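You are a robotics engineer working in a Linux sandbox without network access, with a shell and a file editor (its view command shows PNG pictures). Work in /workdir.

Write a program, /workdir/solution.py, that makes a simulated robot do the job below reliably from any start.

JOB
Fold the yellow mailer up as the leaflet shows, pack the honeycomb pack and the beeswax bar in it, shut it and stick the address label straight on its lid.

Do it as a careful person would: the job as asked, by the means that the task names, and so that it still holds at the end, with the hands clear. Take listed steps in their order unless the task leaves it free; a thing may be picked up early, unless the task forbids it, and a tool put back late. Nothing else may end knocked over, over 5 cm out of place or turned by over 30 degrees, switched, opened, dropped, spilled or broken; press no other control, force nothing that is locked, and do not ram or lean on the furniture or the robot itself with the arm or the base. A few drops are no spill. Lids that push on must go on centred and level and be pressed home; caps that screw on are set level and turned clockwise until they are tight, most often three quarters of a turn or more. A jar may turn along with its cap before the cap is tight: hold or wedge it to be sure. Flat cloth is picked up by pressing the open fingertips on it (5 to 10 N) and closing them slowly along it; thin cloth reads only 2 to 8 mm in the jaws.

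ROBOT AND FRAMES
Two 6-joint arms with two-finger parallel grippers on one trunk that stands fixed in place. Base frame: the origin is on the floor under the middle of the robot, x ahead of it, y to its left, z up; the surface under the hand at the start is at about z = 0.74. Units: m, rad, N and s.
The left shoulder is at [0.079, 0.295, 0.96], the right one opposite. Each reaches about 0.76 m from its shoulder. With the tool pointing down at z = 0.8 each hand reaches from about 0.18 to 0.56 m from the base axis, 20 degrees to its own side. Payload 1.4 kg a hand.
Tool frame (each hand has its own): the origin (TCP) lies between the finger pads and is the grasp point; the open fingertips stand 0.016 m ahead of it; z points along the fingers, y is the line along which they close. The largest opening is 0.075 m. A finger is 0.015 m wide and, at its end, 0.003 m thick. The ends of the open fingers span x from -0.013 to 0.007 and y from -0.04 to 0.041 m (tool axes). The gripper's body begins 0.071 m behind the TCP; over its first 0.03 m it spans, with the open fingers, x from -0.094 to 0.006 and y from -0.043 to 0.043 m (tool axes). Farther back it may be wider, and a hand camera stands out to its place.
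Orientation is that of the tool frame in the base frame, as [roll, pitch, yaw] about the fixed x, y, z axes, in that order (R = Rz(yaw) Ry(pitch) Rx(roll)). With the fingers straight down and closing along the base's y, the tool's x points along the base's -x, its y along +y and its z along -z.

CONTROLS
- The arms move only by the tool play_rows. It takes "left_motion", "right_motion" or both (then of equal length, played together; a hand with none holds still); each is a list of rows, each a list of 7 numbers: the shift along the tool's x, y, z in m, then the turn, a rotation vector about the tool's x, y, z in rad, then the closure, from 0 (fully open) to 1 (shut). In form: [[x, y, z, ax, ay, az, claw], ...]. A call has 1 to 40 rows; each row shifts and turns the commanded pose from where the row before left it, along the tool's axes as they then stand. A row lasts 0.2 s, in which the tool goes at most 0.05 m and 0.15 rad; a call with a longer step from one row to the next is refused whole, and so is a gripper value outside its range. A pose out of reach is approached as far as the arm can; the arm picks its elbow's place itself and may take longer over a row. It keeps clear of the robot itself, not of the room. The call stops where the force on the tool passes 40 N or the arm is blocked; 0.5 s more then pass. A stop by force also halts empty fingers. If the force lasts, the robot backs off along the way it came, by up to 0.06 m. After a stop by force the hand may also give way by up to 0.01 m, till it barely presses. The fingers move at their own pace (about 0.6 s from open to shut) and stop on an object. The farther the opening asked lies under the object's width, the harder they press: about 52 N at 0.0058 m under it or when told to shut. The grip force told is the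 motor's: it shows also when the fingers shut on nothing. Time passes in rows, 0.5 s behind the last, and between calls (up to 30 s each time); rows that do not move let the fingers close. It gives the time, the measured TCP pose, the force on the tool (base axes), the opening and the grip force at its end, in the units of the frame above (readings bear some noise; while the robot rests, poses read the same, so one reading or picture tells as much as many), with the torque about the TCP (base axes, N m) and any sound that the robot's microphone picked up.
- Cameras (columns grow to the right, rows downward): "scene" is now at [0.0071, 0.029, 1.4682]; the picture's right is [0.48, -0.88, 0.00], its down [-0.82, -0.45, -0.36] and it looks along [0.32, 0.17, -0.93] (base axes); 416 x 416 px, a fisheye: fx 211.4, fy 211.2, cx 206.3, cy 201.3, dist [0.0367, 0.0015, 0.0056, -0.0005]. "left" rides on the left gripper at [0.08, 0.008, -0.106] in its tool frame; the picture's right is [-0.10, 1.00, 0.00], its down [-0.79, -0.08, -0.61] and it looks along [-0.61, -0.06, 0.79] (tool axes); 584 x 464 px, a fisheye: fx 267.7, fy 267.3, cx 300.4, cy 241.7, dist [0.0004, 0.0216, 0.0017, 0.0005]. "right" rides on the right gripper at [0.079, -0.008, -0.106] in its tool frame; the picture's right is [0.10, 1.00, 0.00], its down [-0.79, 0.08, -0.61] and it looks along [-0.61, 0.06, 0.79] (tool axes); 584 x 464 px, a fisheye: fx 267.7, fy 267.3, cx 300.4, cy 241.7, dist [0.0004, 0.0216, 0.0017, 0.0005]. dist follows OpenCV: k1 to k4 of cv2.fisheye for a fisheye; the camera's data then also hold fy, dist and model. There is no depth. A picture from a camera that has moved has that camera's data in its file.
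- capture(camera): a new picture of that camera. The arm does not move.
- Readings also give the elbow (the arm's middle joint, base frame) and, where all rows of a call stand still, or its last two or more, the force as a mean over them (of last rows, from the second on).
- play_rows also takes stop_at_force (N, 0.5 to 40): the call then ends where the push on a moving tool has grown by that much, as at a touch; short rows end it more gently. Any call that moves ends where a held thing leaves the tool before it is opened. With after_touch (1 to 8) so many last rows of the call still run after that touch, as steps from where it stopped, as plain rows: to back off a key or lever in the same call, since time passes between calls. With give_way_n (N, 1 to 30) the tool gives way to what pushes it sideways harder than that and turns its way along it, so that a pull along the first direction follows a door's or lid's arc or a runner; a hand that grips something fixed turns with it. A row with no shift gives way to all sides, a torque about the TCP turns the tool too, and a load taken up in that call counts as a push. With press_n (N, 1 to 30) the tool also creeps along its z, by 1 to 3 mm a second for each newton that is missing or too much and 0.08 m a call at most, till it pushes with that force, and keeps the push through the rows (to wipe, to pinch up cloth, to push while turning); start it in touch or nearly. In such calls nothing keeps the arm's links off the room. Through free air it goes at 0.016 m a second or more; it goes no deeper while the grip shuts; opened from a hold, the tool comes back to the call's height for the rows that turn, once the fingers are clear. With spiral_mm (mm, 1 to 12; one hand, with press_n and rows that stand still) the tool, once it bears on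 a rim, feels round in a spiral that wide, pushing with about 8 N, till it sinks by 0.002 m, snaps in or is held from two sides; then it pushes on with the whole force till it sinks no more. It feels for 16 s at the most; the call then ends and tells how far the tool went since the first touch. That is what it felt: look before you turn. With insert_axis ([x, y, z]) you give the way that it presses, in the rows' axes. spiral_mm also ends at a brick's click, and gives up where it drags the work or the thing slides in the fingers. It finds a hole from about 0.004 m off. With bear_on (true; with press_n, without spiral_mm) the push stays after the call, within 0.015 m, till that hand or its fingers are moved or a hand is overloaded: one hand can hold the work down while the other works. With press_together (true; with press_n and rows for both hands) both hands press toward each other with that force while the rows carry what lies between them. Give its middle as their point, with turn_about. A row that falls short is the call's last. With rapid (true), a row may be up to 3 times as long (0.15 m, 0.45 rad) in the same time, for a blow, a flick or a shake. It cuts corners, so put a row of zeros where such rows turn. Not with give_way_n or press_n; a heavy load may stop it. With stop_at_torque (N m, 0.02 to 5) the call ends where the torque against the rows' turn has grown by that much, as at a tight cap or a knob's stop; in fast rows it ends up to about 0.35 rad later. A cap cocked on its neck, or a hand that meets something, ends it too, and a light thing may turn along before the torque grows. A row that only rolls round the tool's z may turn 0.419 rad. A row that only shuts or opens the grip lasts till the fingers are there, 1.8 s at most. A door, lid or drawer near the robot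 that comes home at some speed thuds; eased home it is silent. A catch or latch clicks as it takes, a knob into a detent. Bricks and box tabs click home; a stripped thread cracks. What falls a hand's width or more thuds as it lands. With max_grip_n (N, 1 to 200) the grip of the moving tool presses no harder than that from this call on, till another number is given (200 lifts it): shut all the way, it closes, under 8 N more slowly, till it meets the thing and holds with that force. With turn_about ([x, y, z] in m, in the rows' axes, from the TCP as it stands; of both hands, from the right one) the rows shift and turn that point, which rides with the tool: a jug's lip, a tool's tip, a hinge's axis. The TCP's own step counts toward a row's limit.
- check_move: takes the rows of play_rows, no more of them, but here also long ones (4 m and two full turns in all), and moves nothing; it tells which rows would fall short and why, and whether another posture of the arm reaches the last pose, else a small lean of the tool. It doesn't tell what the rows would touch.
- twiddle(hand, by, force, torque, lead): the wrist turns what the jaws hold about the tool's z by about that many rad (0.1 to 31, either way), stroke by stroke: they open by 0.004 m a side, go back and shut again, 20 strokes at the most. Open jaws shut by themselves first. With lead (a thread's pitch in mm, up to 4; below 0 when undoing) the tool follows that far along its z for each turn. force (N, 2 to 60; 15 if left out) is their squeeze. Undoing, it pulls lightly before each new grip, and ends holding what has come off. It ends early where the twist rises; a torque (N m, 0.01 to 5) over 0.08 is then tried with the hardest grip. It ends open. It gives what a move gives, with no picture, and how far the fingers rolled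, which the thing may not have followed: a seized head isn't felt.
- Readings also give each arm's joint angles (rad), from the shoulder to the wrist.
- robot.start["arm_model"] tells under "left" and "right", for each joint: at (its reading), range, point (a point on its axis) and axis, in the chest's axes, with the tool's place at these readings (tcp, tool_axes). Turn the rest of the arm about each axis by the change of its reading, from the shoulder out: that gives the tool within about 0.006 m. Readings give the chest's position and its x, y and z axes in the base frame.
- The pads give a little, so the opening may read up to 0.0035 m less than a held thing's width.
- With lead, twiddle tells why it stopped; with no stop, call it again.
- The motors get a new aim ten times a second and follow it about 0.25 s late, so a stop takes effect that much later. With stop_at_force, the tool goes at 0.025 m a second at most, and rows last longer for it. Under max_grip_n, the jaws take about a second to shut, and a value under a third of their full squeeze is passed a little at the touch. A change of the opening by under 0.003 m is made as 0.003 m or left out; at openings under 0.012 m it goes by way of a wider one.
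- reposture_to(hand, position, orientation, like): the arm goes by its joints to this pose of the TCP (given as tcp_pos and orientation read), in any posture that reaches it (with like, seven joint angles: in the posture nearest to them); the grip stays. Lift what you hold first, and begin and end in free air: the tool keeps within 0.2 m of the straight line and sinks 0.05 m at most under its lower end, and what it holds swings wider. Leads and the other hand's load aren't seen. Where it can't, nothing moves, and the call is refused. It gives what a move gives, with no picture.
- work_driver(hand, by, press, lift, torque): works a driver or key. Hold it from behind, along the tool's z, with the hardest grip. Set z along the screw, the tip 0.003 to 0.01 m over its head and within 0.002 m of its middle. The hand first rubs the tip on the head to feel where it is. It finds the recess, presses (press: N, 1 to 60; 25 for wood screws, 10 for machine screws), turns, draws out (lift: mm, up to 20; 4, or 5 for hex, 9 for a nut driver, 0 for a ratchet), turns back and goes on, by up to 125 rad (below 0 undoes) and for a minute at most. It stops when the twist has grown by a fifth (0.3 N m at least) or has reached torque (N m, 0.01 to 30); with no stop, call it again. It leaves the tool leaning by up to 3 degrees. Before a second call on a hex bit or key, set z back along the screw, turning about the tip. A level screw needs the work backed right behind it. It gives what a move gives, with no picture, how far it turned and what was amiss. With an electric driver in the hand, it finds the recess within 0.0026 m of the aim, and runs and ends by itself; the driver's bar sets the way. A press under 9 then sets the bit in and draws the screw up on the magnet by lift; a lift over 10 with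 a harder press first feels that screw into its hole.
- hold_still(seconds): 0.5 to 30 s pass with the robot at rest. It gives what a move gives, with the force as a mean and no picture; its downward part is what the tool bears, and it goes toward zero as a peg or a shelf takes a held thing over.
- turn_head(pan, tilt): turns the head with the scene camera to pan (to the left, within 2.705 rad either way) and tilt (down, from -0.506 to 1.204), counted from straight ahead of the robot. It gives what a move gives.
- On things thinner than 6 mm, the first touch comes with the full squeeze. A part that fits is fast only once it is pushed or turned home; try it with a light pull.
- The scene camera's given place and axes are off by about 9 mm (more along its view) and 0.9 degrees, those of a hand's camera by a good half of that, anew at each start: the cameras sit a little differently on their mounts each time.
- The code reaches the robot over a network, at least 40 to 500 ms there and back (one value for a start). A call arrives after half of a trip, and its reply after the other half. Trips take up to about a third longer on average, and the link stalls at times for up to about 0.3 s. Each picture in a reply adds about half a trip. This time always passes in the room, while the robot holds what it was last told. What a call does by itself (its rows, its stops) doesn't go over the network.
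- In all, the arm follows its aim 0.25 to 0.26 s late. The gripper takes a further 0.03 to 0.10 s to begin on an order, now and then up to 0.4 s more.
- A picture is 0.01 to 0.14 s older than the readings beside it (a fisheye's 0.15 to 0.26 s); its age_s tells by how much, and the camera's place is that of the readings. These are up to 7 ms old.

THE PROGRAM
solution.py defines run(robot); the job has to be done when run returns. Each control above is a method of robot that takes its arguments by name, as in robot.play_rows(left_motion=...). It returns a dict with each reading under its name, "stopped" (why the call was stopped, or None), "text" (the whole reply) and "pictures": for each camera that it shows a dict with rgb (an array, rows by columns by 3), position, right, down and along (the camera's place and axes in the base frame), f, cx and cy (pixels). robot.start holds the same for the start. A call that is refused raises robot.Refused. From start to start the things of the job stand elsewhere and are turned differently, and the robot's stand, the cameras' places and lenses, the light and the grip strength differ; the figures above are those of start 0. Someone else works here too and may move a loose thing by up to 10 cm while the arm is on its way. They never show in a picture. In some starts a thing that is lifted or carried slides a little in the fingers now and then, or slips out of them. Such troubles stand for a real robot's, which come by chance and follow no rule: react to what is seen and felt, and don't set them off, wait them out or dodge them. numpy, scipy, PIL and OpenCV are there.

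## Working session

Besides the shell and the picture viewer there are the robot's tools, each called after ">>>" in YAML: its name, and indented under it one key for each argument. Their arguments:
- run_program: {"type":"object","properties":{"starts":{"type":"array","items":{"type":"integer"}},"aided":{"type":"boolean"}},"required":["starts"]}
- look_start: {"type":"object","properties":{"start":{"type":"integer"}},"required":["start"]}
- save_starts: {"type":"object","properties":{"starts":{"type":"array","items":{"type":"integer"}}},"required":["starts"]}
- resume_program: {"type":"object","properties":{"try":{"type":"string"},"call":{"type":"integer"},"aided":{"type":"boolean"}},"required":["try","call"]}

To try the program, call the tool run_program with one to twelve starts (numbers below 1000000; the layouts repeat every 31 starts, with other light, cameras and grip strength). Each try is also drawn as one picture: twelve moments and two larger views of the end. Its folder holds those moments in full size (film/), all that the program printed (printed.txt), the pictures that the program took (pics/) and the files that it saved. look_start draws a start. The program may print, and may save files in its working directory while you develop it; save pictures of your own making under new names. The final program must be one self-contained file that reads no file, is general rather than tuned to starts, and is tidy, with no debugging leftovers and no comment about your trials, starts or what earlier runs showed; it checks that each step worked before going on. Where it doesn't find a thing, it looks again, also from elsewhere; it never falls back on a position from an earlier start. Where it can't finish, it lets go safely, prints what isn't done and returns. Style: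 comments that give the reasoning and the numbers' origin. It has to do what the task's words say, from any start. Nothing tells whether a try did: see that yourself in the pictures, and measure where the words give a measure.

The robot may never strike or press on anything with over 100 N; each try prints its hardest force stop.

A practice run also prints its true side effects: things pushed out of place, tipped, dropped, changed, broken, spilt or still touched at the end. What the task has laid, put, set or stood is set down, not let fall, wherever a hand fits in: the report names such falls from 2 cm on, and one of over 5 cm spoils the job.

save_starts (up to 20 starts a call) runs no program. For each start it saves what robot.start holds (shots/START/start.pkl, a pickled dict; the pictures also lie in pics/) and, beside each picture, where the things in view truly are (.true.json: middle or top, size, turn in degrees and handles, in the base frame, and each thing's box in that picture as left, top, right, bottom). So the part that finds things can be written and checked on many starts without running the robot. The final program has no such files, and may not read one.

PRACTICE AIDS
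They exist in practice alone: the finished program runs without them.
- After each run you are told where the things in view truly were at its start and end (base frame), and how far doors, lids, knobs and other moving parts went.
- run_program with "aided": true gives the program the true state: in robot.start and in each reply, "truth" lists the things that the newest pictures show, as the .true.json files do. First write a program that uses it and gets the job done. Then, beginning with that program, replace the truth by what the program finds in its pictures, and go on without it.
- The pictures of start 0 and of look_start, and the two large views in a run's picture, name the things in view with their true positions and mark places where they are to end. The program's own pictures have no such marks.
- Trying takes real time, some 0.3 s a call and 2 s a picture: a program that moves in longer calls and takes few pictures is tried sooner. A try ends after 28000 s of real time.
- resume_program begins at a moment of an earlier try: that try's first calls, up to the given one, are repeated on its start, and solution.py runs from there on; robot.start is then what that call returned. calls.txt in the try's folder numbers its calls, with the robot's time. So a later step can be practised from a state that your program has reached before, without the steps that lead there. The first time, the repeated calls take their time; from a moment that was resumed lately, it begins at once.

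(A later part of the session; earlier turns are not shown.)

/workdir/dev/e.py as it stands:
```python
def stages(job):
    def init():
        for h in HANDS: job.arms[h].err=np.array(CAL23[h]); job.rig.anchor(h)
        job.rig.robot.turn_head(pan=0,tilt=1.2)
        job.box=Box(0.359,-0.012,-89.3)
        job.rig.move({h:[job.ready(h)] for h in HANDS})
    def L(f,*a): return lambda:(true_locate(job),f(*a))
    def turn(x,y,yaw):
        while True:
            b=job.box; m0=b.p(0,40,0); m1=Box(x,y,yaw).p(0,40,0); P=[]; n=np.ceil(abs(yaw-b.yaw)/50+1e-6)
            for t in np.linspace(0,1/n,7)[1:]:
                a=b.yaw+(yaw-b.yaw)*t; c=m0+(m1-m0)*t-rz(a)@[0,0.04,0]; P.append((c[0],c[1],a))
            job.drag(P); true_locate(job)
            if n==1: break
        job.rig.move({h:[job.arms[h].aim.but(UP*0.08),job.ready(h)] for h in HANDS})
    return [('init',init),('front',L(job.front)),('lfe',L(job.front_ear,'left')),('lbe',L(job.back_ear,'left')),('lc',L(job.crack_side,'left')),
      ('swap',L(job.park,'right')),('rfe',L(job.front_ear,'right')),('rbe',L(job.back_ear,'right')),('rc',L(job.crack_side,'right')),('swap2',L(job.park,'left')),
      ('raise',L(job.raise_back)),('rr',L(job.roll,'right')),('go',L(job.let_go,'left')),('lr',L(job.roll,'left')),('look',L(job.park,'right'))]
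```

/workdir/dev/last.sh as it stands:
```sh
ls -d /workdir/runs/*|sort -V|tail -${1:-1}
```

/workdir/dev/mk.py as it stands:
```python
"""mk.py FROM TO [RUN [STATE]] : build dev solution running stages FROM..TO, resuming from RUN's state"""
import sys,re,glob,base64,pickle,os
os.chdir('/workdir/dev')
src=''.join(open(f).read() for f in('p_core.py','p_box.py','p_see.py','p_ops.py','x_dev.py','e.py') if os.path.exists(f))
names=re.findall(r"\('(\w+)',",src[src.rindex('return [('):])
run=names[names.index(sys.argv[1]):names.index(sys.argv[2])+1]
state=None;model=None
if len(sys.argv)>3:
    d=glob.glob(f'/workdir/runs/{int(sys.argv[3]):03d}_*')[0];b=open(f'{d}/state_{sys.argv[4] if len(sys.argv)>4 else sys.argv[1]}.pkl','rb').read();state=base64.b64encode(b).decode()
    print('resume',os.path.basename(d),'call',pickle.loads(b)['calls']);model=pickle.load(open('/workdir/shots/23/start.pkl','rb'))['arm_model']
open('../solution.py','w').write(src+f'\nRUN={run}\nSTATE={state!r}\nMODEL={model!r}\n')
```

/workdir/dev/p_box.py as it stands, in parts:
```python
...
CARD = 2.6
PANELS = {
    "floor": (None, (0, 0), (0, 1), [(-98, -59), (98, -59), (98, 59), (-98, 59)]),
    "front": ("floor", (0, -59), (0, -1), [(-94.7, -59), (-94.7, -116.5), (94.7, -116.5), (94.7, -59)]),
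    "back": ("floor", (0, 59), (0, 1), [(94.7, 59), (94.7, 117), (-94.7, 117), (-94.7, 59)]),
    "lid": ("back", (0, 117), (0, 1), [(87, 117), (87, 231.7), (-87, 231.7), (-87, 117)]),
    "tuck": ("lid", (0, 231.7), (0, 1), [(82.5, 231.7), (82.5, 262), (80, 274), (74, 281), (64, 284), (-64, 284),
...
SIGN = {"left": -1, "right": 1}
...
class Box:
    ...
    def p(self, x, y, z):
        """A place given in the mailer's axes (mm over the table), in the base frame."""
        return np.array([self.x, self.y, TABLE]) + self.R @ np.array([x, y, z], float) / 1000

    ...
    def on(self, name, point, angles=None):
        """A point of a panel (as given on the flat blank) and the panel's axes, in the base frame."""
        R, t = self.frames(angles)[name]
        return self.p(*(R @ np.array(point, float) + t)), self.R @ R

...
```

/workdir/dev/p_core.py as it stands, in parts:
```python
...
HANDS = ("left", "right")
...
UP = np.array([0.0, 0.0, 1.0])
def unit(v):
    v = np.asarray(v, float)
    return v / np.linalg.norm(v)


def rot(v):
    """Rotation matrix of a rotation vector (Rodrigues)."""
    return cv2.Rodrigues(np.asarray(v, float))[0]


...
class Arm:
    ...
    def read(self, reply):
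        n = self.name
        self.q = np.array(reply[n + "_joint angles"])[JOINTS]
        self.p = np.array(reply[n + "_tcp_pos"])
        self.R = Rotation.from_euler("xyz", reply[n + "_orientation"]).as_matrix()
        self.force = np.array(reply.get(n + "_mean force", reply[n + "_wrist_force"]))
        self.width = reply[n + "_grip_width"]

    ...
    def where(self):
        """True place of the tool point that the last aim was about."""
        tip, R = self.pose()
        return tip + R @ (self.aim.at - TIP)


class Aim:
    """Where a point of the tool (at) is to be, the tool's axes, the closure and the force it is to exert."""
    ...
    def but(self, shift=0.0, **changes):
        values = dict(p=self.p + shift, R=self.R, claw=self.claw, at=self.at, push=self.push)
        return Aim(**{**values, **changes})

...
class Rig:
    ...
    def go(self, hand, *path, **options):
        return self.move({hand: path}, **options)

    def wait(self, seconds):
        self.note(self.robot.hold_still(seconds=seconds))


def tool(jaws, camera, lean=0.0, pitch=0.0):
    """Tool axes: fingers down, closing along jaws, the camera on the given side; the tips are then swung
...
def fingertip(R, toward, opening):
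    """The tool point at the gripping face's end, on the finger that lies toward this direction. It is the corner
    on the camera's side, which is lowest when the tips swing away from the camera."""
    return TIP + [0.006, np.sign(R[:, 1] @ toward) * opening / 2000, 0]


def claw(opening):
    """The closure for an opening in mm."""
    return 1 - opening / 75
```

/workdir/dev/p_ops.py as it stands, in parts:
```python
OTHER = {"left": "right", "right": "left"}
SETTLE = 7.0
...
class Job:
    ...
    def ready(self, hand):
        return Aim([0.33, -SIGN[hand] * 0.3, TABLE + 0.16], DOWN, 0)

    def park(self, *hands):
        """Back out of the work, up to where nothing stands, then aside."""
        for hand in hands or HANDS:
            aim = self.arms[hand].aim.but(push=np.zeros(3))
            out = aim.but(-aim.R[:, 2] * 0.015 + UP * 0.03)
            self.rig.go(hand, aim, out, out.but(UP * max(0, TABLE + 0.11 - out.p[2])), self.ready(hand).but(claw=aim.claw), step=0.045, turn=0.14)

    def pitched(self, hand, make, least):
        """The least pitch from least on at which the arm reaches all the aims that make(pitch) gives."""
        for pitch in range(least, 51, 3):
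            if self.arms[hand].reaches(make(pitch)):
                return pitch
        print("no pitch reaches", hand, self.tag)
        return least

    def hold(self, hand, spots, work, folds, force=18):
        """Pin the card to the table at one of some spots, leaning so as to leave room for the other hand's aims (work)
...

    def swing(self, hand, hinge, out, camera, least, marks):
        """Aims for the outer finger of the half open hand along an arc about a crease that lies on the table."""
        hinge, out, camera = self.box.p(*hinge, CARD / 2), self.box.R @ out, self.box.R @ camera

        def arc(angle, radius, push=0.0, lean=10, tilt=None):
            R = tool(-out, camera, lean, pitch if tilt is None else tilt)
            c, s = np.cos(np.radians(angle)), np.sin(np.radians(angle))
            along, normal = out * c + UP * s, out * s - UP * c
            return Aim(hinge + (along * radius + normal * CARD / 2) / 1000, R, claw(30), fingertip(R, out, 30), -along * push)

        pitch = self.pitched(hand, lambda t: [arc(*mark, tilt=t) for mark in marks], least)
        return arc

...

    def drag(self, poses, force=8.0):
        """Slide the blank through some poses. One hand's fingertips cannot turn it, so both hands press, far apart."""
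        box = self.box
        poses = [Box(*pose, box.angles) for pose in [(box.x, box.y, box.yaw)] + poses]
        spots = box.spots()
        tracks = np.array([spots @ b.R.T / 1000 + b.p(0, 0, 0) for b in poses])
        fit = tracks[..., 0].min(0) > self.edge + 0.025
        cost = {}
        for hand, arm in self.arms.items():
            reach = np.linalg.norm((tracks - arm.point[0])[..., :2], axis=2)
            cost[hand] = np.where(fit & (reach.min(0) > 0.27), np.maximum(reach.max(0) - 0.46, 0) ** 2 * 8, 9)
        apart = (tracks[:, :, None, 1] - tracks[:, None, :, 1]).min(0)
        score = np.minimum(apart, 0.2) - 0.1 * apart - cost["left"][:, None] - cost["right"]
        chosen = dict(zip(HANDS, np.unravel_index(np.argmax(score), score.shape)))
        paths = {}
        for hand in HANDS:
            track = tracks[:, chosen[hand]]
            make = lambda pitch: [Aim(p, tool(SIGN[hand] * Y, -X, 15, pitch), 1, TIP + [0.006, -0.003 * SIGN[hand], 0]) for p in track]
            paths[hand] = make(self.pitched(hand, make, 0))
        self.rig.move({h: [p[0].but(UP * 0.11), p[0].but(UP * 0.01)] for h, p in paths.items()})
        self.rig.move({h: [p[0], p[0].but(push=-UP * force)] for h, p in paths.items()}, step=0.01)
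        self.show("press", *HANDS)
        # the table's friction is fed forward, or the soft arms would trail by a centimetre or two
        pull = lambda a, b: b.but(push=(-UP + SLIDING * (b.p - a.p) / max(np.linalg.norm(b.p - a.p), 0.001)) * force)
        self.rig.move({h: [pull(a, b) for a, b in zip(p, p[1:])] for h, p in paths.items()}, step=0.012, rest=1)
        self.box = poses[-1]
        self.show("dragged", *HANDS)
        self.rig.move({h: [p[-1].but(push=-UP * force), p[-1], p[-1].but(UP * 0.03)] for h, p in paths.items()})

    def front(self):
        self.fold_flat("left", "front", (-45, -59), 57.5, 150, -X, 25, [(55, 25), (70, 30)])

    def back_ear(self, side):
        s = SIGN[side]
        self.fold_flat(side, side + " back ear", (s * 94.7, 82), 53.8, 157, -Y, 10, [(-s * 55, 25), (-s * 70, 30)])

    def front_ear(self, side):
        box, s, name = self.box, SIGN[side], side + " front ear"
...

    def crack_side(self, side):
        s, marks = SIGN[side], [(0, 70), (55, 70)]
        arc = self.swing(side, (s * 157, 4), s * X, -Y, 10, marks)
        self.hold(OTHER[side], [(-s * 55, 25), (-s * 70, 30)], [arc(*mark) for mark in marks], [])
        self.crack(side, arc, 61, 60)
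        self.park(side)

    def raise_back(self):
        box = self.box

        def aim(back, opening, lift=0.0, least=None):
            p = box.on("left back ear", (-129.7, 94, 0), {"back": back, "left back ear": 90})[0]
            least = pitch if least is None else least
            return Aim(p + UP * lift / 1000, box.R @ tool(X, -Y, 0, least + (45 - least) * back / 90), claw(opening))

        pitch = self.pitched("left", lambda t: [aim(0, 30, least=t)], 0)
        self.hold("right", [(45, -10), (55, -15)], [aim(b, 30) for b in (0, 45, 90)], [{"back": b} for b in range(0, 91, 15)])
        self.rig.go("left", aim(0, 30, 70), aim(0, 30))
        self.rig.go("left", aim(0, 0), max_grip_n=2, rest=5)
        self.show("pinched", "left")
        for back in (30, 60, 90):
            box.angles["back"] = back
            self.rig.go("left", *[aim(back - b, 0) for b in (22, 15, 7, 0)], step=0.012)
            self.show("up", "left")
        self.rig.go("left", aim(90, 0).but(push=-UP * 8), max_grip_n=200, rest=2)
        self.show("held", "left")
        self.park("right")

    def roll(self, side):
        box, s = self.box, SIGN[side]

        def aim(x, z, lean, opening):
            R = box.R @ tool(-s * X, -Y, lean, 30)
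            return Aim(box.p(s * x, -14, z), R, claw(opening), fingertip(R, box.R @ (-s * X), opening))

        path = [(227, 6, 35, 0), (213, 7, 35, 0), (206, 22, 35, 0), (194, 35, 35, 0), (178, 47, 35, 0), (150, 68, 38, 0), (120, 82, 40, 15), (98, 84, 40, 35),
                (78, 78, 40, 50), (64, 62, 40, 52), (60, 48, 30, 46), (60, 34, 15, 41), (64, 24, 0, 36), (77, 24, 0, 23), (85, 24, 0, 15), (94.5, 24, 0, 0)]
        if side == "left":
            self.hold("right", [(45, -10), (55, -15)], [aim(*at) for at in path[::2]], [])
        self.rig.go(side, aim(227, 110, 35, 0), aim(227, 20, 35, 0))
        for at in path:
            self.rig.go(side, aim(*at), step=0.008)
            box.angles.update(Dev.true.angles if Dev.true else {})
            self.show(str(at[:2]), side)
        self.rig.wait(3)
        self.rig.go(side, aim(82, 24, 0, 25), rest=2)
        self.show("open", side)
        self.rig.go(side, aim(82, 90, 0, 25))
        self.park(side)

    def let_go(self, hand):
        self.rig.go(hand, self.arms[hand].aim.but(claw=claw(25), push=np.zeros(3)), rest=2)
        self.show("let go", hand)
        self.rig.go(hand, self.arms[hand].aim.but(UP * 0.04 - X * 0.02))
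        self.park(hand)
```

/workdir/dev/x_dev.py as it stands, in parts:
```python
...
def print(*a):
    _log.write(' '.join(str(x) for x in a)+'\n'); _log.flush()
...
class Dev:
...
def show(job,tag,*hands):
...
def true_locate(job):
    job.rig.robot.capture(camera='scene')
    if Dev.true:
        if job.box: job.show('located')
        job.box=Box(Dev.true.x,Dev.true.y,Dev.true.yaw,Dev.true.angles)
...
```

>>> run_program:
  starts: [23]
  aided: true

```text
start 23: the program ran to its end; ended at 244 s after 96 calls; force stops 0; side effects: hp mailer left back ear is still touched; picture: runs/024_start23/film.png
truly, at the start (base frame, m): yellow mailer middle [0.359, -0.012, 0.741], turned -89.0 degrees; honeycomb pack middle [0.346, 0.441, 0.753], turned -119.0 degrees; yellow mailer inside top [0.363, -0.011, 0.743], turned -89.0 degrees; beeswax bar middle [0.333, 0.31, 0.75], turned 158.0 degrees; address label middle [0.385, -0.329, 0.815], turned -125.0 degrees; yellow mailer right outer wall middle [0.36, -0.139, 0.741], turned to -0.0 degrees (shut 90.0, open 0.0); yellow mailer right front ear middle [0.274, -0.133, 0.741], turned to -0.0 degrees (shut 90.0, open 0.0); yellow mailer right wall top middle [0.361, -0.171, 0.741], turned to 0.0 degrees (shut 90.0, open 0.0); yellow mailer front wall middle [0.271, -0.012, 0.741], turned to 0.0 degrees (shut 90.0, open 0.0); yellow mailer right inner wall middle [0.361, -0.203, 0.741], turned to 0.0 degrees (shut 90.0, open 0.0); yellow mailer right back ear middle [0.447, -0.132, 0.741], turned to 0.0 degrees (shut 90.0, open 0.0); yellow mailer back wall middle [0.447, -0.011, 0.741], turned to -0.0 degrees (shut 90.0, open 0.0); yellow mailer left inner wall middle [0.357, 0.18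, 0.741], turned to 0.0 degrees (shut 90.0, open 0.0); yellow mailer left front ear middle [0.271, 0.109, 0.741], turned to -0.0 degrees (shut 90.0, open 0.0); yellow mailer left outer wall middle [0.358, 0.116, 0.741], turned to -0.0 degrees (shut 90.0, open 0.0); yellow mailer right lid wing middle [0.536, -0.118, 0.741], turned to 0.0 degrees (shut 90.0, open 0.0)
truly, at the end (base frame, m): yellow mailer middle [0.357, -0.003, 0.741], turned -90.0 degrees; honeycomb pack middle [0.346, 0.441, 0.753], turned -119.0 degrees; yellow mailer inside top [0.361, -0.003, 0.743], turned -90.0 degrees; beeswax bar middle [0.333, 0.31, 0.75], turned 158.0 degrees; address label middle [0.385, -0.329, 0.815], turned -125.0 degrees; yellow mailer left back ear middle [0.42, 0.091, 0.779], turned to 90.1 degrees (shut 90.0, open 0.0); yellow mailer left outer wall middle [0.358, 0.124, 0.742], turned to 0.1 degrees (shut 90.0, open 0.0); yellow mailer left lid wing middle [0.505, 0.104, 0.818], turned to 0.0 degrees (shut 90.0, open 0.0); yellow mailer left wall top middle [0.358, 0.157, 0.742], turned to 13.0 degrees (shut 90.0, open 0.0); yellow mailer back wall middle [0.438, -0.004, 0.761], turned to 40.8 degrees (shut 90.0, open 0.0); yellow mailer left inner wall middle [0.358, 0.188, 0.75], turned to 0.0 degrees (shut 90.0, open 0.0); yellow mailer lid middle [0.503, -0.004, 0.817], turned to 0.0 degrees (shut 90.0, open 0.0); yellow mailer left front ear middle [0.271, 0.118, 0.742], turned to 0.2 degrees (shut 90.0, open 0.0); label feeder middle [0.421, -0.353, 0.777], turned -125.0 degrees; yellow mailer front wall middle [0.269, -0.003, 0.742], turned to 0.0 degrees (shut 90.0, open 0.0); yellow mailer right back ear middle [0.419, -0.098, 0.779], turned to 92.1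 degrees (shut 90.0, open 0.0)
truly, parts that move: yellow mailer right outer wall turns from 90 (shut) to 0 (open) degrees: -0 at the start, -0 to 0.8 on the way, 0.3 at the end; yellow mailer right front ear turns from 90 (shut) to 0 (open) degrees: -0 at the start, -0 to 0.2 on the way, 0.2 at the end; yellow mailer right wall top turns from 90 (shut) to 0 (open) degrees: 0 at the start, 0 to 38.9 on the way, 13.9 at the end; yellow mailer front wall turns from 90 (shut) to 0 (open) degrees: 0 at the start, 0 to 1.1 on the way, 0 at the end; yellow mailer right inner wall turns from 90 (shut) to 0 (open) degrees: 0 at the start, 0 to 15.8 on the way, 0.6 at the end; yellow mailer right back ear turns from 90 (shut) to 0 (open) degrees: 0 at the start, 0 to 155.5 on the way, 92.1 at the end; yellow mailer back wall turns from 90 (shut) to 0 (open) degrees: -0 at the start, -0 to 40.9 on the way, 40.8 at the end; yellow mailer left inner wall turns from 90 (shut) to 0 (open) degrees: 0 at the start, -0.1 to 15 on the way, 0 at the end
```

```bash
cd /workdir; cut -c1-200 $(dev/last.sh)/log.txt | grep -v "located\|^hold\|touch" | head -100
```

```text
== init 0.0 0 0
== front 5.1 4 3
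5 hold r:[73.5 30.1 -0.1] lag[ 3.5  0.1 -2.7] F[ 0.4  2.2 20.7] w0.0 g38
8 cracked l:[-46.3 -82.8  42.6] lag[-1.3 19.1  2. ] F[ 0.6 -1.3 -3. ] M(-2,5,-2)
9 let l:[ -45.8 -121.5   24.5] lag[-0.8  0.1  1.1] F[-1.9  1.1  2. ] M(-2,5,-2)
11 cracked l:[-46.8 -83.   41.8] lag[-1.8 18.9  1.3] F[ 0.1 -0.7 -3.1] M(-2,7,-4)
12 let l:[ -45.6 -121.4   24.5] lag[-0.6  0.2  1.1] F[ 0.9 -0.1  1.1] M(-2,7,-4)
14 cracked l:[-46.3 -82.4  41.9] lag[-1.3 19.5  1.6] F[ 0.6 -0.1 -2.3] M(-3,9,-5)
15 let l:[ -45.1 -121.9   24. ] lag[-0.1 -0.3  0.9] F[-2.8 -1.2  2.2] M(-3,9,-5)
17 raised l:[-46.1 -88.3  28.3] lag[-1.1  7.5  0.7] F[ 0.5 -0.8 -1.4] M(-3,9,-5)
18 folded l:[-46.7 -21.4  24.6] lag[-1.7 -1.1 -0.6] F[-2.8 -2.6  1.9] M(-3,9,-5)
20 free l:[-45.6 -80.5  42.4] lag[-0.6 -0.3 -1.4] F[ 1.2  1.9 -0.9] M(-3,9,-5)
== lfe 61.7 24 54
24 ear l:[-131.5  -45.1   30.4] lag[-1.1  0.9  0.4] F[-0.2 -3.3  1.1] w0.0 g39
25 ear l:[-113.9  -23.    26.8] lag[-1.1  0.9 -0.2] F[-1.6 -2.5  0.8] w0.0 g39
26 ear l:[-84.1 -16.3  20.9] lag[-0.6  1.9 -0.4] F[-2.1 -3.8  1. ] w0.0 g39
27 ear l:[-58.9 -35.5  16.3] lag[-1.5  0.1 -1.7] F[ 2.2  4.9 -2.5] w0.0 g38
29 free l:[-124.4  -35.6   28.6] lag[-0.6 -1.  -1.4] F[ 1.5  3.5 -1.7] w0.0 g38
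== lbe 88.4 34 85
34 cracked l:[-134.3   82.5   33.9] lag[ 0.6  0.5 -5.7] F[-5.3  0.7  0. ] w30.6 g2 Lbe=35
35 let l:[-153.4   81.7   24.4] lag[ 0.4 -0.3  0.9] F[ 0.4 -0.1  1.4] Lbe=13
37 raised l:[-128.4   81.3   23.7] lag[ 0.1 -0.7 -3.4] F[-2.5 -3.6 -0.2] Lbe=41
38 folded l:[-58.3  81.2  19.5] lag[-1.6 -0.8  0.7] F[-2.9 -4.9  2.2] Lbe=155
40 free l:[-112.1   81.1   40. ] lag[-0.6 -0.9 -1.8] F[ 2.3  5.1 -1. ] Lbe=92
== lc 119.7 46 116
45 cracked l:[-190.9    3.1   51.9] lag[-2.8 -0.9 -4.4] F[-4.2  0.5 -0.6] w30.4 g1 Lt=37 Li=15
46 let l:[-218.6    4.3   37.1] lag[-0.3  0.3  1.2] F[ 1.4 -1.7  1.2] Lt=13 Li=-0
== swap 132.5 52 130
== rfe 136.5 54 134
50 hold l:[-57.9  20.2  -1.4] lag[-2.9 -4.8 -4. ] F[-1.7 -2.  21.7] w0.0 g38
52 ear r:[130.4 -45.5  29.3] lag[-0.1  0.5 -0.7] F[ 0.8 -2.9  1.2] w0.0 g38
53 ear r:[112.9 -23.   27.3] lag[0.1 0.9 0.4] F[ 2.2 -2.4  1. ] w0.0 g39
54 ear r:[ 84.4 -16.4  21.5] lag[0.9 1.8 0.3] F[ 2.3 -2.7  1.2] w0.0 g39
55 ear r:[ 59.1 -35.4  16.5] lag[ 1.7  0.3 -1.5] F[-1.9  3.  -3.1] w0.0 g39
57 free r:[124.2 -34.9  28.8] lag[ 0.4 -0.3 -1.2] F[-1.   3.9 -1.7] w0.0 g38
== rbe 168.8 66 163
62 cracked r:[133.2  82.9  37. ] lag[-1.6  0.9 -2.3] F[4.8 0.3 1.3] w30.6 g3 Rbe=39
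63 let r:[153.6  82.4  25.3] lag[-0.2  0.4  2.1] F[-1.1 -0.4  1.3] Rbe=15
65 raised r:[125.6  82.   24.9] lag[-2.9  0.  -2. ] F[ 2.7 -0.4 -2.2] w30.1 g1 Rbe=46
66 folded r:[57.9 81.  19.7] lag[ 1.1 -1.   0.8] F[ 2.6 -4.1  1.9] Rbe=155
68 free r:[112.8  81.   40.7] lag[ 1.3 -1.  -1.1] F[-1.8  5.  -1.2] Rbe=92
== rc 199.5 78 191
73 cracked r:[191.7   4.1  53.1] lag[ 3.6  0.1 -3.7] F[ 3.6 -0.3  0.1] w30.4 g2 Rt=39 Ri=16
74 let r:[219.5   3.9  36.6] lag[ 1.2 -0.1  0.2] F[-0.5 -0.2  2.6] Rt=14 Ri=0
== swap2 212.1 84 204
== raise 216.4 86 209
78 hold r:[ 60.  -20.   -0.4] lag[ 5. -5. -3.] F[ 0.5  0.3 17.5] w0.0 g38
80 pinched l:[-93.5  92.8  37.5] lag[ 1.2 -1.2  1.2] F[-0.1 -0.7  0.8] w2.9 g6 Lbe=89
81 up l:[-96.5  76.2  45.8] lag[-1.8  4.4 -3.3] F[ 1.2  6.3 -4.7] w3.3 g5 M(-2,-4,2) back=14
82 up l:[-99.6  54.9  50.1] lag[-4.9  8.7  1. ] F[-2.6  4.8 -2.6] w4.2 g6 M(-4,-8,5) back=28 Lbe=91
83 up l:[-96.9  43.9  50.5] lag[-2.2 19.9 14.2] F[-1.8  6.9  1.6] w4.2 g5 M(-4,-8,5) back=40 Lbe=93
84 held l:[-100.6   41.1   47.9] lag[-5.9 17.1 11.6] F[-4.4  4.3 10.4] w2.2 g50 M(-4,-8,5) Lbe=89
```

```bash
cd /workdir/dev; grep touch $(./last.sh)/log.txt | head -4 | cut -c1-120; cp e.py e_main.py; python3 - <<'E'
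e=open('e.py').read()
e=e[:e.index("    return [('init'")]+'''    def probe():
        job.hold('right',[(20,30)],[job.ready('left')],[],25)
        for pitch,lean,push in((25,10,7),(0,4,7),(0,4,14),(0,10,3.5)):
            true_locate(job); arm=job.arms['left']; print('--',pitch,lean,push)
            a0=job.swing('left',(-30,-59),-Y,-X,pitch,[(0,65)]); arc=lambda a,r,p=0:a0(a,r,p,lean)
            start=arc(0,62.5)
            job.rig.go('left',start.but(UP*0.04),start.but(UP*0.012))
            job.rig.go('left',start.but(UP*0.003),start.but(-UP*0.002),step=0.005,rest=1); job.show('touch','left')
            level=UP*(arm.where()[2]-start.p[2])
            job.rig.go('left',*[arc(0,56.5,push).but(level+UP*z) for z in np.arange(-0.0018,0.002,0.0006)]); job.show('pushed','left')
            for z in(4,7,10,13):
                job.rig.go('left',arc(0,56.5,push).but(level+UP*z/1000),step=0.002); job.show(f'z{z}','left'); print('    front',Dev.true.angles['front'])
            job.rig.go('left',arc(13,66),arc(30,66))
    return [('init',init),('probe',L(probe))]
'''
open('e.py','w').write(e)
E
python3 mk.py init probe; python3 dry.py 23 2>&1| tail -3
```

```text
7 touch l:[ -46.3 -121.5   -0.6] lag[-1.3 -0.   1.4] F[-0.8  0.1  6.1]
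10 touch l:[ -45.4 -122.2   -0.6] lag[-0.4 -0.7  1.4] F[-3.4 -1.6  7.9] M(-2,5,-2)
13 touch l:[ -45.6 -121.3   -0.9] lag[-0.6  0.2  1.1] F[-3.6 -1.3  9.3] M(-2,7,-4)
33 touch l:[-155.5   81.7    0.9] lag[-2.  -0.3  2.9] F[-1.3 -3.3  8.3]
    job.rig.go('left',arc(0,56.5,push).but(level+UP*z/1000),step=0.002); job.show(f'z{z}','left'); print('    front',Dev.true.angles['front'])
                                                                                                                     ^^^^^^^^^^^^^^^
AttributeError: 'NoneType' object has no attribute 'angles'
```

>>> run_program:
  starts: [23]
  aided: true

```text
start 23: the program ran to its end; ended at 62 s after 43 calls; force stops 0; side effects: hp mailer is still touched; picture: runs/025_start23/film.png
truly, at the start (base frame, m): yellow mailer middle [0.359, -0.012, 0.741], turned -89.0 degrees; honeycomb pack middle [0.346, 0.441, 0.753], turned -119.0 degrees; yellow mailer inside top [0.363, -0.011, 0.743], turned -89.0 degrees; beeswax bar middle [0.333, 0.31, 0.75], turned 158.0 degrees; address label middle [0.385, -0.329, 0.815], turned -125.0 degrees; yellow mailer right outer wall middle [0.36, -0.139, 0.741], turned to -0.0 degrees (shut 90.0, open 0.0); yellow mailer right front ear middle [0.274, -0.133, 0.741], turned to -0.0 degrees (shut 90.0, open 0.0); yellow mailer right wall top middle [0.361, -0.171, 0.741], turned to 0.0 degrees (shut 90.0, open 0.0); yellow mailer front wall middle [0.271, -0.012, 0.741], turned to 0.0 degrees (shut 90.0, open 0.0); yellow mailer right inner wall middle [0.361, -0.203, 0.741], turned to 0.0 degrees (shut 90.0, open 0.0); yellow mailer right back ear middle [0.447, -0.132, 0.741], turned to 0.0 degrees (shut 90.0, open 0.0); yellow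 mailer back wall middle [0.447, -0.011, 0.741], turned to -0.0 degrees (shut 90.0, open 0.0); yellow mailer left inner wall middle [0.357, 0.18, 0.741], turned to 0.0 degrees (shut 90.0, open 0.0); yellow mailer left front ear middle [0.271, 0.109, 0.741], turned to -0.0 degrees (shut 90.0, open 0.0); yellow mailer left outer wall middle [0.358, 0.116, 0.741], turned to -0.0 degrees (shut 90.0, open 0.0); yellow mailer right lid wing middle [0.536, -0.118, 0.741], turned to 0.0 degrees (shut 90.0, open 0.0)
truly, at the end (base frame, m): yellow mailer middle [0.36, -0.011, 0.741], turned -90.0 degrees; honeycomb pack middle [0.346, 0.441, 0.753], turned -119.0 degrees; yellow mailer inside top [0.364, -0.011, 0.743], turned -90.0 degrees; beeswax bar middle [0.333, 0.31, 0.75], turned 158.0 degrees; address label middle [0.385, -0.329, 0.815], turned -125.0 degrees; yellow mailer front wall middle [0.272, -0.012, 0.742], turned to 0.4 degrees (shut 90.0, open 0.0); yellow mailer back wall middle [0.448, -0.011, 0.741], turned to 0.0 degrees (shut 90.0, open 0.0); yellow mailer right outer wall middle [0.361, -0.139, 0.742], turned to 0.0 degrees (shut 90.0, open 0.0); yellow mailer left front ear middle [0.273, 0.109, 0.742], turned to 0.0 degrees (shut 90.0, open 0.0); yellow mailer right back ear middle [0.447, -0.132, 0.742], turned to 0.0 degrees (shut 90.0, open 0.0); yellow mailer right wall top middle [0.361, -0.171, 0.742], turned to -0.0 degrees (shut 90.0, open 0.0); yellow mailer lid middle [0.534, -0.01, 0.742], turned to -0.0 degrees (shut 90.0, open 0.0); yellow mailer right front ear middle [0.274, -0.133, 0.742], turned to 0.0 degrees (shut 90.0, open 0.0); yellow mailer left outer wall middle [0.359, 0.116, 0.741], turned to 0.0 degrees (shut 90.0,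 open 0.0); yellow mailer left back ear middle [0.446, 0.11, 0.742], turned to 0.0 degrees (shut 90.0, open 0.0); yellow mailer right lid wing middle [0.536, -0.119, 0.742], turned to 0.0 degrees (shut 90.0, open 0.0)
truly, parts that move: yellow mailer right outer wall turns from 90 (shut) to 0 (open) degrees: -0 at the start, -0 to -0 on the way, 0 at the end; yellow mailer right front ear turns from 90 (shut) to 0 (open) degrees: -0 at the start, -0 to -0 on the way, 0 at the end; yellow mailer right wall top turns from 90 (shut) to 0 (open) degrees: 0 at the start, 0 to 0 on the way, -0 at the end; yellow mailer front wall turns from 90 (shut) to 0 (open) degrees: 0 at the start, 0 to 10.4 on the way, 0.4 at the end; yellow mailer right inner wall turns from 90 (shut) to 0 (open) degrees: 0 at the start, 0 to 0 on the way, -0 at the end; yellow mailer right back ear turns from 90 (shut) to 0 (open) degrees: 0 at the start, 0 to 0 on the way, 0 at the end; yellow mailer back wall turns from 90 (shut) to 0 (open) degrees: -0 at the start, -0 to -0 on the way, 0 at the end; yellow mailer left inner wall turns from 90 (shut) to 0 (open) degrees: 0 at the start, 0 to 0 on the way, 0 at the end
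```

```bash
cd /workdir; cut -c1-150 $(dev/last.sh)/log.txt | grep -v "located\|^hold" | paste -sd'\n' | sed -z 's/\n    front/ front/g' | head -100
```

```text
== init 0.0 0 0
== probe 5.0 4 3
5 hold r:[25.5 25.7 -1.9] lag[ 5.5 -4.3 -4.5] F[-1.4  1.3 25.2] w0.0 g39
-- 25 10 7
7 touch l:[ -31.3 -120.7   -0.4] lag[-1.3  0.8  1.6] F[-0.6 -0.6  5.9]
8 pushed l:[ -32.  -114.2    1. ] lag[-2.   1.3 -0.4] F[-0.7 -8.6 -1.3] w30.4 g3
9 z4 l:[ -31.9 -114.3    3.2] lag[-1.9  1.2 -0.4] F[ 1.8 -6.4 -3.7] w30.1 g4 front=2 front 2.1
10 z7 l:[ -31.6 -114.     5.9] lag[-1.6  1.5 -0.7] F[ 1.3 -7.4 -3.7] w30.1 g3 front=5 front 4.9
11 z10 l:[ -31.7 -113.6    8.3] lag[-1.7  1.9 -1.3] F[-0.8 -8.  -4. ] w30.1 g3 front=7 front 6.8
12 z13 l:[-22.1 -87.7  21.5] lag[ 7.9 27.8  8.9] F[ 2.7  0.7 -0.6] front=0 front 0.2
-- 0 4 7
15 touch l:[ -29.6 -121.5    0.3] lag[0.4 0.  2.3] F[-0.3 -0.1  4.5]
16 pushed l:[ -29.9 -114.2    0.9] lag[ 0.1  1.3 -1.2] F[ 2.4 -7.3 -1.5] w30.1 g4
17 z4 l:[ -29.9 -114.1    2.7] lag[ 0.1  1.4 -1.5] F[ 0.1 -8.5 -3.2] w30.4 g4 front=2 front 1.7
18 z7 l:[ -30.1 -113.9    5.6] lag[-0.1  1.6 -1.6] F[ 3.3 -7.4 -2.9] w30.4 g4 front=4 front 4.5
19 z10 l:[ -30.  -114.     7.9] lag[-0.   1.5 -2.3] F[-0.8 -7.5 -3.5] w30.1 g3 front=7 front 7.0
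20 z13 l:[ -30.2 -113.4   11.6] lag[-0.2  2.1 -1.7] F[ 1.6 -6.7 -3.5] w30.1 g3 front=10 front 10.4
-- 0 4 14
23 touch l:[ -30.6 -119.6    1.7] lag[-0.6  1.9  3.7] F[1.3 1.  7.5]
24 pushed l:[-13.2 -58.4  11.1] lag[16.8 57.1  7.6] F[ 1.7  1.9 -1.6]
25 z4 l:[-12.9 -58.1  12.7] lag[17.1 57.4  7. ] F[-0.2  0.4 -0.9] front -0.0
26 z7 l:[-13.1 -58.2  15.4] lag[16.9 57.3  6.7] F[-0.9 -0.2 -1.9] front -0.0
27 z10 l:[-12.9 -58.5  19.1] lag[17.1 57.   7.4] F[ 1.7 -0.  -1.8] front -0.0
28 z13 l:[-13.2 -58.7  21.8] lag[16.8 56.8  7.1] F[-0.9 -0.7 -1.7] front -0.0
-- 0 10 3.5
31 touch l:[ -29.3 -121.8   -0.5] lag[ 0.7 -0.3  1.5] F[-0.4 -0.3  2.8]
32 pushed l:[ -29.5 -115.9    0.5] lag[ 0.5 -0.4 -0.8] F[ 0.2 -4.8 -1.6] w29.9 g2
33 z4 l:[ -29.5 -115.8    2.4] lag[ 0.5 -0.3 -1. ] F[ 4.8 -2.7 -3.9] w29.9 g2 front=2 front 1.9
34 z7 l:[ -29.4 -115.8    5.2] lag[ 0.6 -0.3 -1.3] F[ 0.8 -5.6 -3.1] w29.9 g2 front=4 front 4.5
35 z10 l:[ -27.2 -106.4   10.5] lag[2.8 9.1 1. ] F[-0.4 -0.7 -0.4] front=0 front 0.4
36 z13 l:[ -25.5 -104.    13. ] lag[ 4.5 11.5  0.5] F[ 1.  -0.2 -2.1] front 0.4
```

```bash
cd /workdir/dev
cp e_main.py e.py; python3 - <<'E'
s=open('p_ops.py').read()
a=s.index("    def swing(self"); b=s.index("    def drag(self")
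s=s[:a]+'''    def swing(self, hand, hinge, out, camera, least, marks, lean, opening):
        """Aims for the outer finger of the half open hand along an arc about a crease that lies on the table."""
        hinge, out, camera = self.box.p(*hinge, CARD / 2), self.box.R @ out, self.box.R @ camera

        def arc(angle, radius, push=0.0, lean=lean, tilt=None):
            R = tool(-out, camera, lean, pitch if tilt is None else tilt)
            c, s = np.cos(np.radians(angle)), np.sin(np.radians(angle))
            along, normal = out * c + UP * s, out * s - UP * c
            return Aim(hinge + (along * radius + normal * CARD / 2) / 1000, R, claw(opening), fingertip(R, out, opening), -along * push)

        pitch = self.pitched(hand, lambda t: [arc(*mark, tilt=t) for mark in marks], least)
        return arc

    def crack(self, hand, hinge, out, camera, length, top, push):
        """A flat panel leaves no gap for a finger. Its edge is lifted by friction, which sets the crease by a few degrees."""
        arc = self.swing(hand, hinge, out, camera, 0, [(0, length + 9), (top, length + 9)], 7, 45)
        arm, start = self.arms[hand], arc(0, length + 5)
        self.rig.go(hand, start.but(UP * 0.11), start.but(UP * 0.012))
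        for _ in range(3):
            self.rig.go(hand, start.but(UP * 0.003), start.but(-UP * 0.002), step=0.005, rest=1)
            self.show("touch", hand)
            level = UP * (arm.where()[2] - start.p[2])
            self.rig.go(hand, *[arc(0, length - 1, push).but(level + UP * z) for z in np.arange(-0.0018, 0.003, 0.0006)],
                        *[arc(a, length - 1, push).but(level + UP * 0.003) for a in np.linspace(3, top, 9)])
            self.show("cracked", hand)
            slipped = (arm.where() - arm.aim.p) @ unit(arm.aim.push) > 0.01
            self.rig.go(hand, arc(top, length + 7).but(level), arc(top / 2, length + 9).but(level))
            self.show("let", hand)
            if not slipped:
                break
        return level

    def fold_flat(self, hand, name, hinge, length, angle, camera, pitch, spots, push):
        box, arm, near, out = self.box, self.arms[hand], length - 12, np.array([*PANELS[name][2], 0])
        marks = [(0, length + 7, 0, 20), (45, near, 0, 20), (90, near), (130, near), (angle, near)]
        arc = self.swing(hand, hinge, out, camera, pitch, marks, 10, 30)
        self.hold(OTHER[hand], spots, [arc(*mark) for mark in marks], [{name: a} for a in np.linspace(0, angle, 16)], 2.5 * push)
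        level = self.crack(hand, hinge, out, camera, length, 42, push) + UP * 0.002
        self.rig.go(hand, arc(0, length + 5, 0, 20).but(level), step=0.008, rest=1)
        self.rig.go(hand, *[arc(a, length - 4 - a / 4, push / 2, 20).but(level) for a in range(0, 37, 6)], step=0.01)
        self.show("raised", hand)
        box.angles[name] = angle
        self.rig.go(hand, arc(48, near - 1, 1, 20), *[arc(a, near, 0, np.clip(20 - (a - 60) / 5, 10, 20)) for a in np.linspace(60, angle, 9)], step=0.012)
        self.show("folded", hand)
        self.rig.wait(SETTLE)
        box.angles[name] = 0.6 * angle
        self.rig.go(hand, *[arc(a, near + 2) for a in np.linspace(angle - 10, 0.6 * angle - 25, 5)], step=0.02)
        self.show("free", hand)
        self.rig.go(hand, arm.aim.but(UP * 0.04))
        self.park(hand)

'''+s[b:]
s=s.replace('''(-45, -59), 57.5, 150, -X, 25, [(55, 25), (70, 30)])''','''(-35, -59), 57.5, 152, -X, 25, [(20, 30), (40, 30), (60, 30)], 10)''')
s=s.replace('''[(-s * 55, 25), (-s * 70, 30)])

    def front_ear''','''[(-s * 55, 25), (-s * 70, 30)], 7)

    def front_ear''')
a=s.index("    def crack_side(self"); b=s.index("    def roll(self")
s=s[:a]+'''    def crack_side(self, side):
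        s = SIGN[side]
        self.hold(OTHER[side], [(-s * 55, 25), (-s * 70, 30)], [self.ready(side)], [])
        self.crack(side, (s * 157, 4), s * X, -Y, 61, 60, 7)
        self.park(side)

    def raise_back(self):
        box = self.box

        def aim(side, back, pitch, opening, lift=0.0):
            name = side + " back ear"
            p = box.on(name, (SIGN[side] * 130.7, 93, 0), {"back": back, name: 90})[0]
            return Aim(p + UP * lift / 1000, box.R @ tool(X, -Y, 0, pitch), claw(opening))

        least = max(self.pitched(side, lambda t: [aim(side, 0, t, 30)], 0) for side in HANDS)
        steps = int(np.ceil(90 / (52 - least)))
        turn, side = 90 / steps, HANDS[(steps + 1) % 2]
        first = max(least, 47 - turn)
        for back in np.arange(steps) * turn:
            self.rig.go(side, aim(side, back, first, 30, 60), aim(side, back, first, 30))
            self.rig.go(side, aim(side, back, first, 0), rest=1)
            self.show("pinched", side)
            if back:
                self.let_go(OTHER[side])
            self.rig.go(side, *[aim(side, back + b, first + b, 0).but(push=-UP * 5) for b in np.linspace(0, turn, 9)], step=0.012)
            box.angles["back"] = back + turn
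            self.show("up", side)
            side = OTHER[side]
        self.bear_down("left")

    def bear_down(self, hand):
        """A hand that pinches a side of the box presses it down, and twists so as to press the far side down too."""
        aim = self.arms[hand].aim
        self.rig.go(hand, aim.but(R=rot(self.box.R @ Y * -SIGN[hand] * 0.06) @ aim.R, push=-UP * 10), rest=1)
        self.show("bear", hand)

'''+s[b:]
s=s.replace('''        if side == "left":
            self.hold("right", [(45, -10), (55, -15)], [aim(*at) for at in path[::2]], [])
''','')
s=s.replace('''    def let_go(self''','''    def pinch_wall(self, side):
        aim = Aim(self.box.p(SIGN[side] * 94.5, -14, 34), self.box.R @ tool(X, -Y, 0, 30), claw(35))
        self.rig.go(side, aim.but(UP * 0.07), aim)
        self.rig.go(side, aim.but(claw=1), rest=1)
        self.bear_down(side)

    def let_go(self''')
open('p_ops.py','w').write(s)
e=open('e.py').read()
e=e.replace("('lr',L(","('pw',L(job.pinch_wall,'right')),('lr',L(").replace("('look',L(job.park,'right'))","('look',L(job.let_go,'right'))")
open('e.py','w').write(e)
E
python3 mk.py init look; python3 dry.py 23; grep hold /tmp/dry/log.txt; python3 mk.py init rr
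```

```text
init : 
front : hh 19@35, l.plat 11@42, l.front 0@55
lfe : l.left front ear 0@75
lbe : l.left back ear 0@132
lc : 
swap : 
rfe : r.right front ear 0@190, hh 23@200
rbe : r.right back ear 0@247
rc : 
swap2 : 
raise : r.right back ear 0@289, l.left back ear 0@300, l.left front ear 8@315
rr : l.left front ear 8@316, l.left back ear 0@316, r.right front ear 0@346, r.right back ear 5@346
go : l.left back ear 8@355
pw : r.right front ear 0@368
lr : r.right front ear 0@372, l.left front ear 0@402, l.left back ear 5@402
look : 
time 291 calls 122
hold 1.04 [40.  30.   2.6] [ 0.   0.5 -0.9] [-1.  0.  0.]
hold 1.05 [-55.   25.    2.6] [ 0.4 -0.4 -0.8] [-0.9  0.2 -0.5]
```

>>> run_program:
  starts: [23]
  aided: true

```text
start 23: the program ran to its end; ended at 274 s after 119 calls; force stops 0; side effects: hp mailer left back ear is still touched; picture: runs/026_start23/film.png
truly, at the start (base frame, m): yellow mailer middle [0.359, -0.012, 0.741], turned -89.0 degrees; honeycomb pack middle [0.346, 0.441, 0.753], turned -119.0 degrees; yellow mailer inside top [0.363, -0.011, 0.743], turned -89.0 degrees; beeswax bar middle [0.333, 0.31, 0.75], turned 158.0 degrees; address label middle [0.385, -0.329, 0.815], turned -125.0 degrees; yellow mailer right outer wall middle [0.36, -0.139, 0.741], turned to -0.0 degrees (shut 90.0, open 0.0); yellow mailer right front ear middle [0.274, -0.133, 0.741], turned to -0.0 degrees (shut 90.0, open 0.0); yellow mailer right wall top middle [0.361, -0.171, 0.741], turned to 0.0 degrees (shut 90.0, open 0.0); yellow mailer front wall middle [0.271, -0.012, 0.741], turned to 0.0 degrees (shut 90.0, open 0.0); yellow mailer right inner wall middle [0.361, -0.203, 0.741], turned to 0.0 degrees (shut 90.0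, open 0.0); yellow mailer right back ear middle [0.447, -0.132, 0.741], turned to 0.0 degrees (shut 90.0, open 0.0); yellow mailer back wall middle [0.447, -0.011, 0.741], turned to -0.0 degrees (shut 90.0, open 0.0); yellow mailer left inner wall middle [0.357, 0.18, 0.741], turned to 0.0 degrees (shut 90.0, open 0.0); yellow mailer left front ear middle [0.271, 0.109, 0.741], turned to -0.0 degrees (shut 90.0, open 0.0); yellow mailer left outer wall middle [0.358, 0.116, 0.741], turned to -0.0 degrees (shut 90.0, open 0.0); yellow mailer right lid wing middle [0.536, -0.118, 0.741], turned to 0.0 degrees (shut 90.0, open 0.0)
truly, at the end (base frame, m): yellow mailer middle [0.366, -0.008, 0.741], turned -93.0 degrees; honeycomb pack middle [0.346, 0.441, 0.753], turned -119.0 degrees; yellow mailer inside top [0.37, -0.008, 0.743], turned -93.0 degrees; beeswax bar middle [0.333, 0.31, 0.75], turned 158.0 degrees; address label middle [0.385, -0.328, 0.815], turned -125.0 degrees; yellow mailer left back ear middle [0.404, 0.084, 0.769], turned to 90.9 degrees (shut 90.0, open 0.0); yellow mailer left outer wall middle [0.373, 0.119, 0.742], turned to 0.1 degrees (shut 90.0, open 0.0); yellow mailer left wall top middle [0.374, 0.151, 0.742], turned to 13.5 degrees (shut 90.0, open 0.0); yellow mailer left lid wing middle [0.431, 0.097, 0.858], turned to 0.0 degrees (shut 90.0, open 0.0); yellow mailer left inner wall middle [0.376, 0.182, 0.751], turned to 1.8 degrees (shut 90.0, open 0.0); yellow mailer back wall middle [0.425, -0.011, 0.771], turned to 89.7 degrees (shut 90.0, open 0.0); yellow mailer left front ear middle [0.286, 0.117, 0.742], turned to 0.1 degrees (shut 90.0, open 0.0); yellow mailer lid middle [0.425, -0.011, 0.857], turned to 0.0 degrees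 (shut 90.0, open 0.0); yellow mailer front wall middle [0.278, -0.004, 0.742], turned to 0.1 degrees (shut 90.0, open 0.0); label feeder middle [0.421, -0.353, 0.777], turned -125.0 degrees; yellow mailer tuck flap middle [0.426, -0.011, 0.94], turned to 0.0 degrees (shut 90.0, open 0.0)
truly, parts that move: yellow mailer right outer wall turns from 90 (shut) to 0 (open) degrees: -0 at the start, -0 to 90.4 on the way, 51.8 at the end; yellow mailer right front ear turns from 90 (shut) to 0 (open) degrees: -0 at the start, -0 to -0 on the way, 0 at the end; yellow mailer right wall top turns from 90 (shut) to 0 (open) degrees: 0 at the start, 0 to 99.8 on the way, 56.4 at the end; yellow mailer front wall turns from 90 (shut) to 0 (open) degrees: 0 at the start, 0 to 0.1 on the way, 0.1 at the end; yellow mailer right inner wall turns from 90 (shut) to 0 (open) degrees: 0 at the start, 0 to 110.9 on the way, 57.3 at the end; yellow mailer right back ear turns from 90 (shut) to 0 (open) degrees: 0 at the start, 0 to 155.4 on the way, 89.2 at the end; yellow mailer back wall turns from 90 (shut) to 0 (open) degrees: -0 at the start, -0 to 89.7 on the way, 89.7 at the end; yellow mailer left inner wall turns from 90 (shut) to 0 (open) degrees: 0 at the start, 0 to 15.6 on the way, 1.8 at the end
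```

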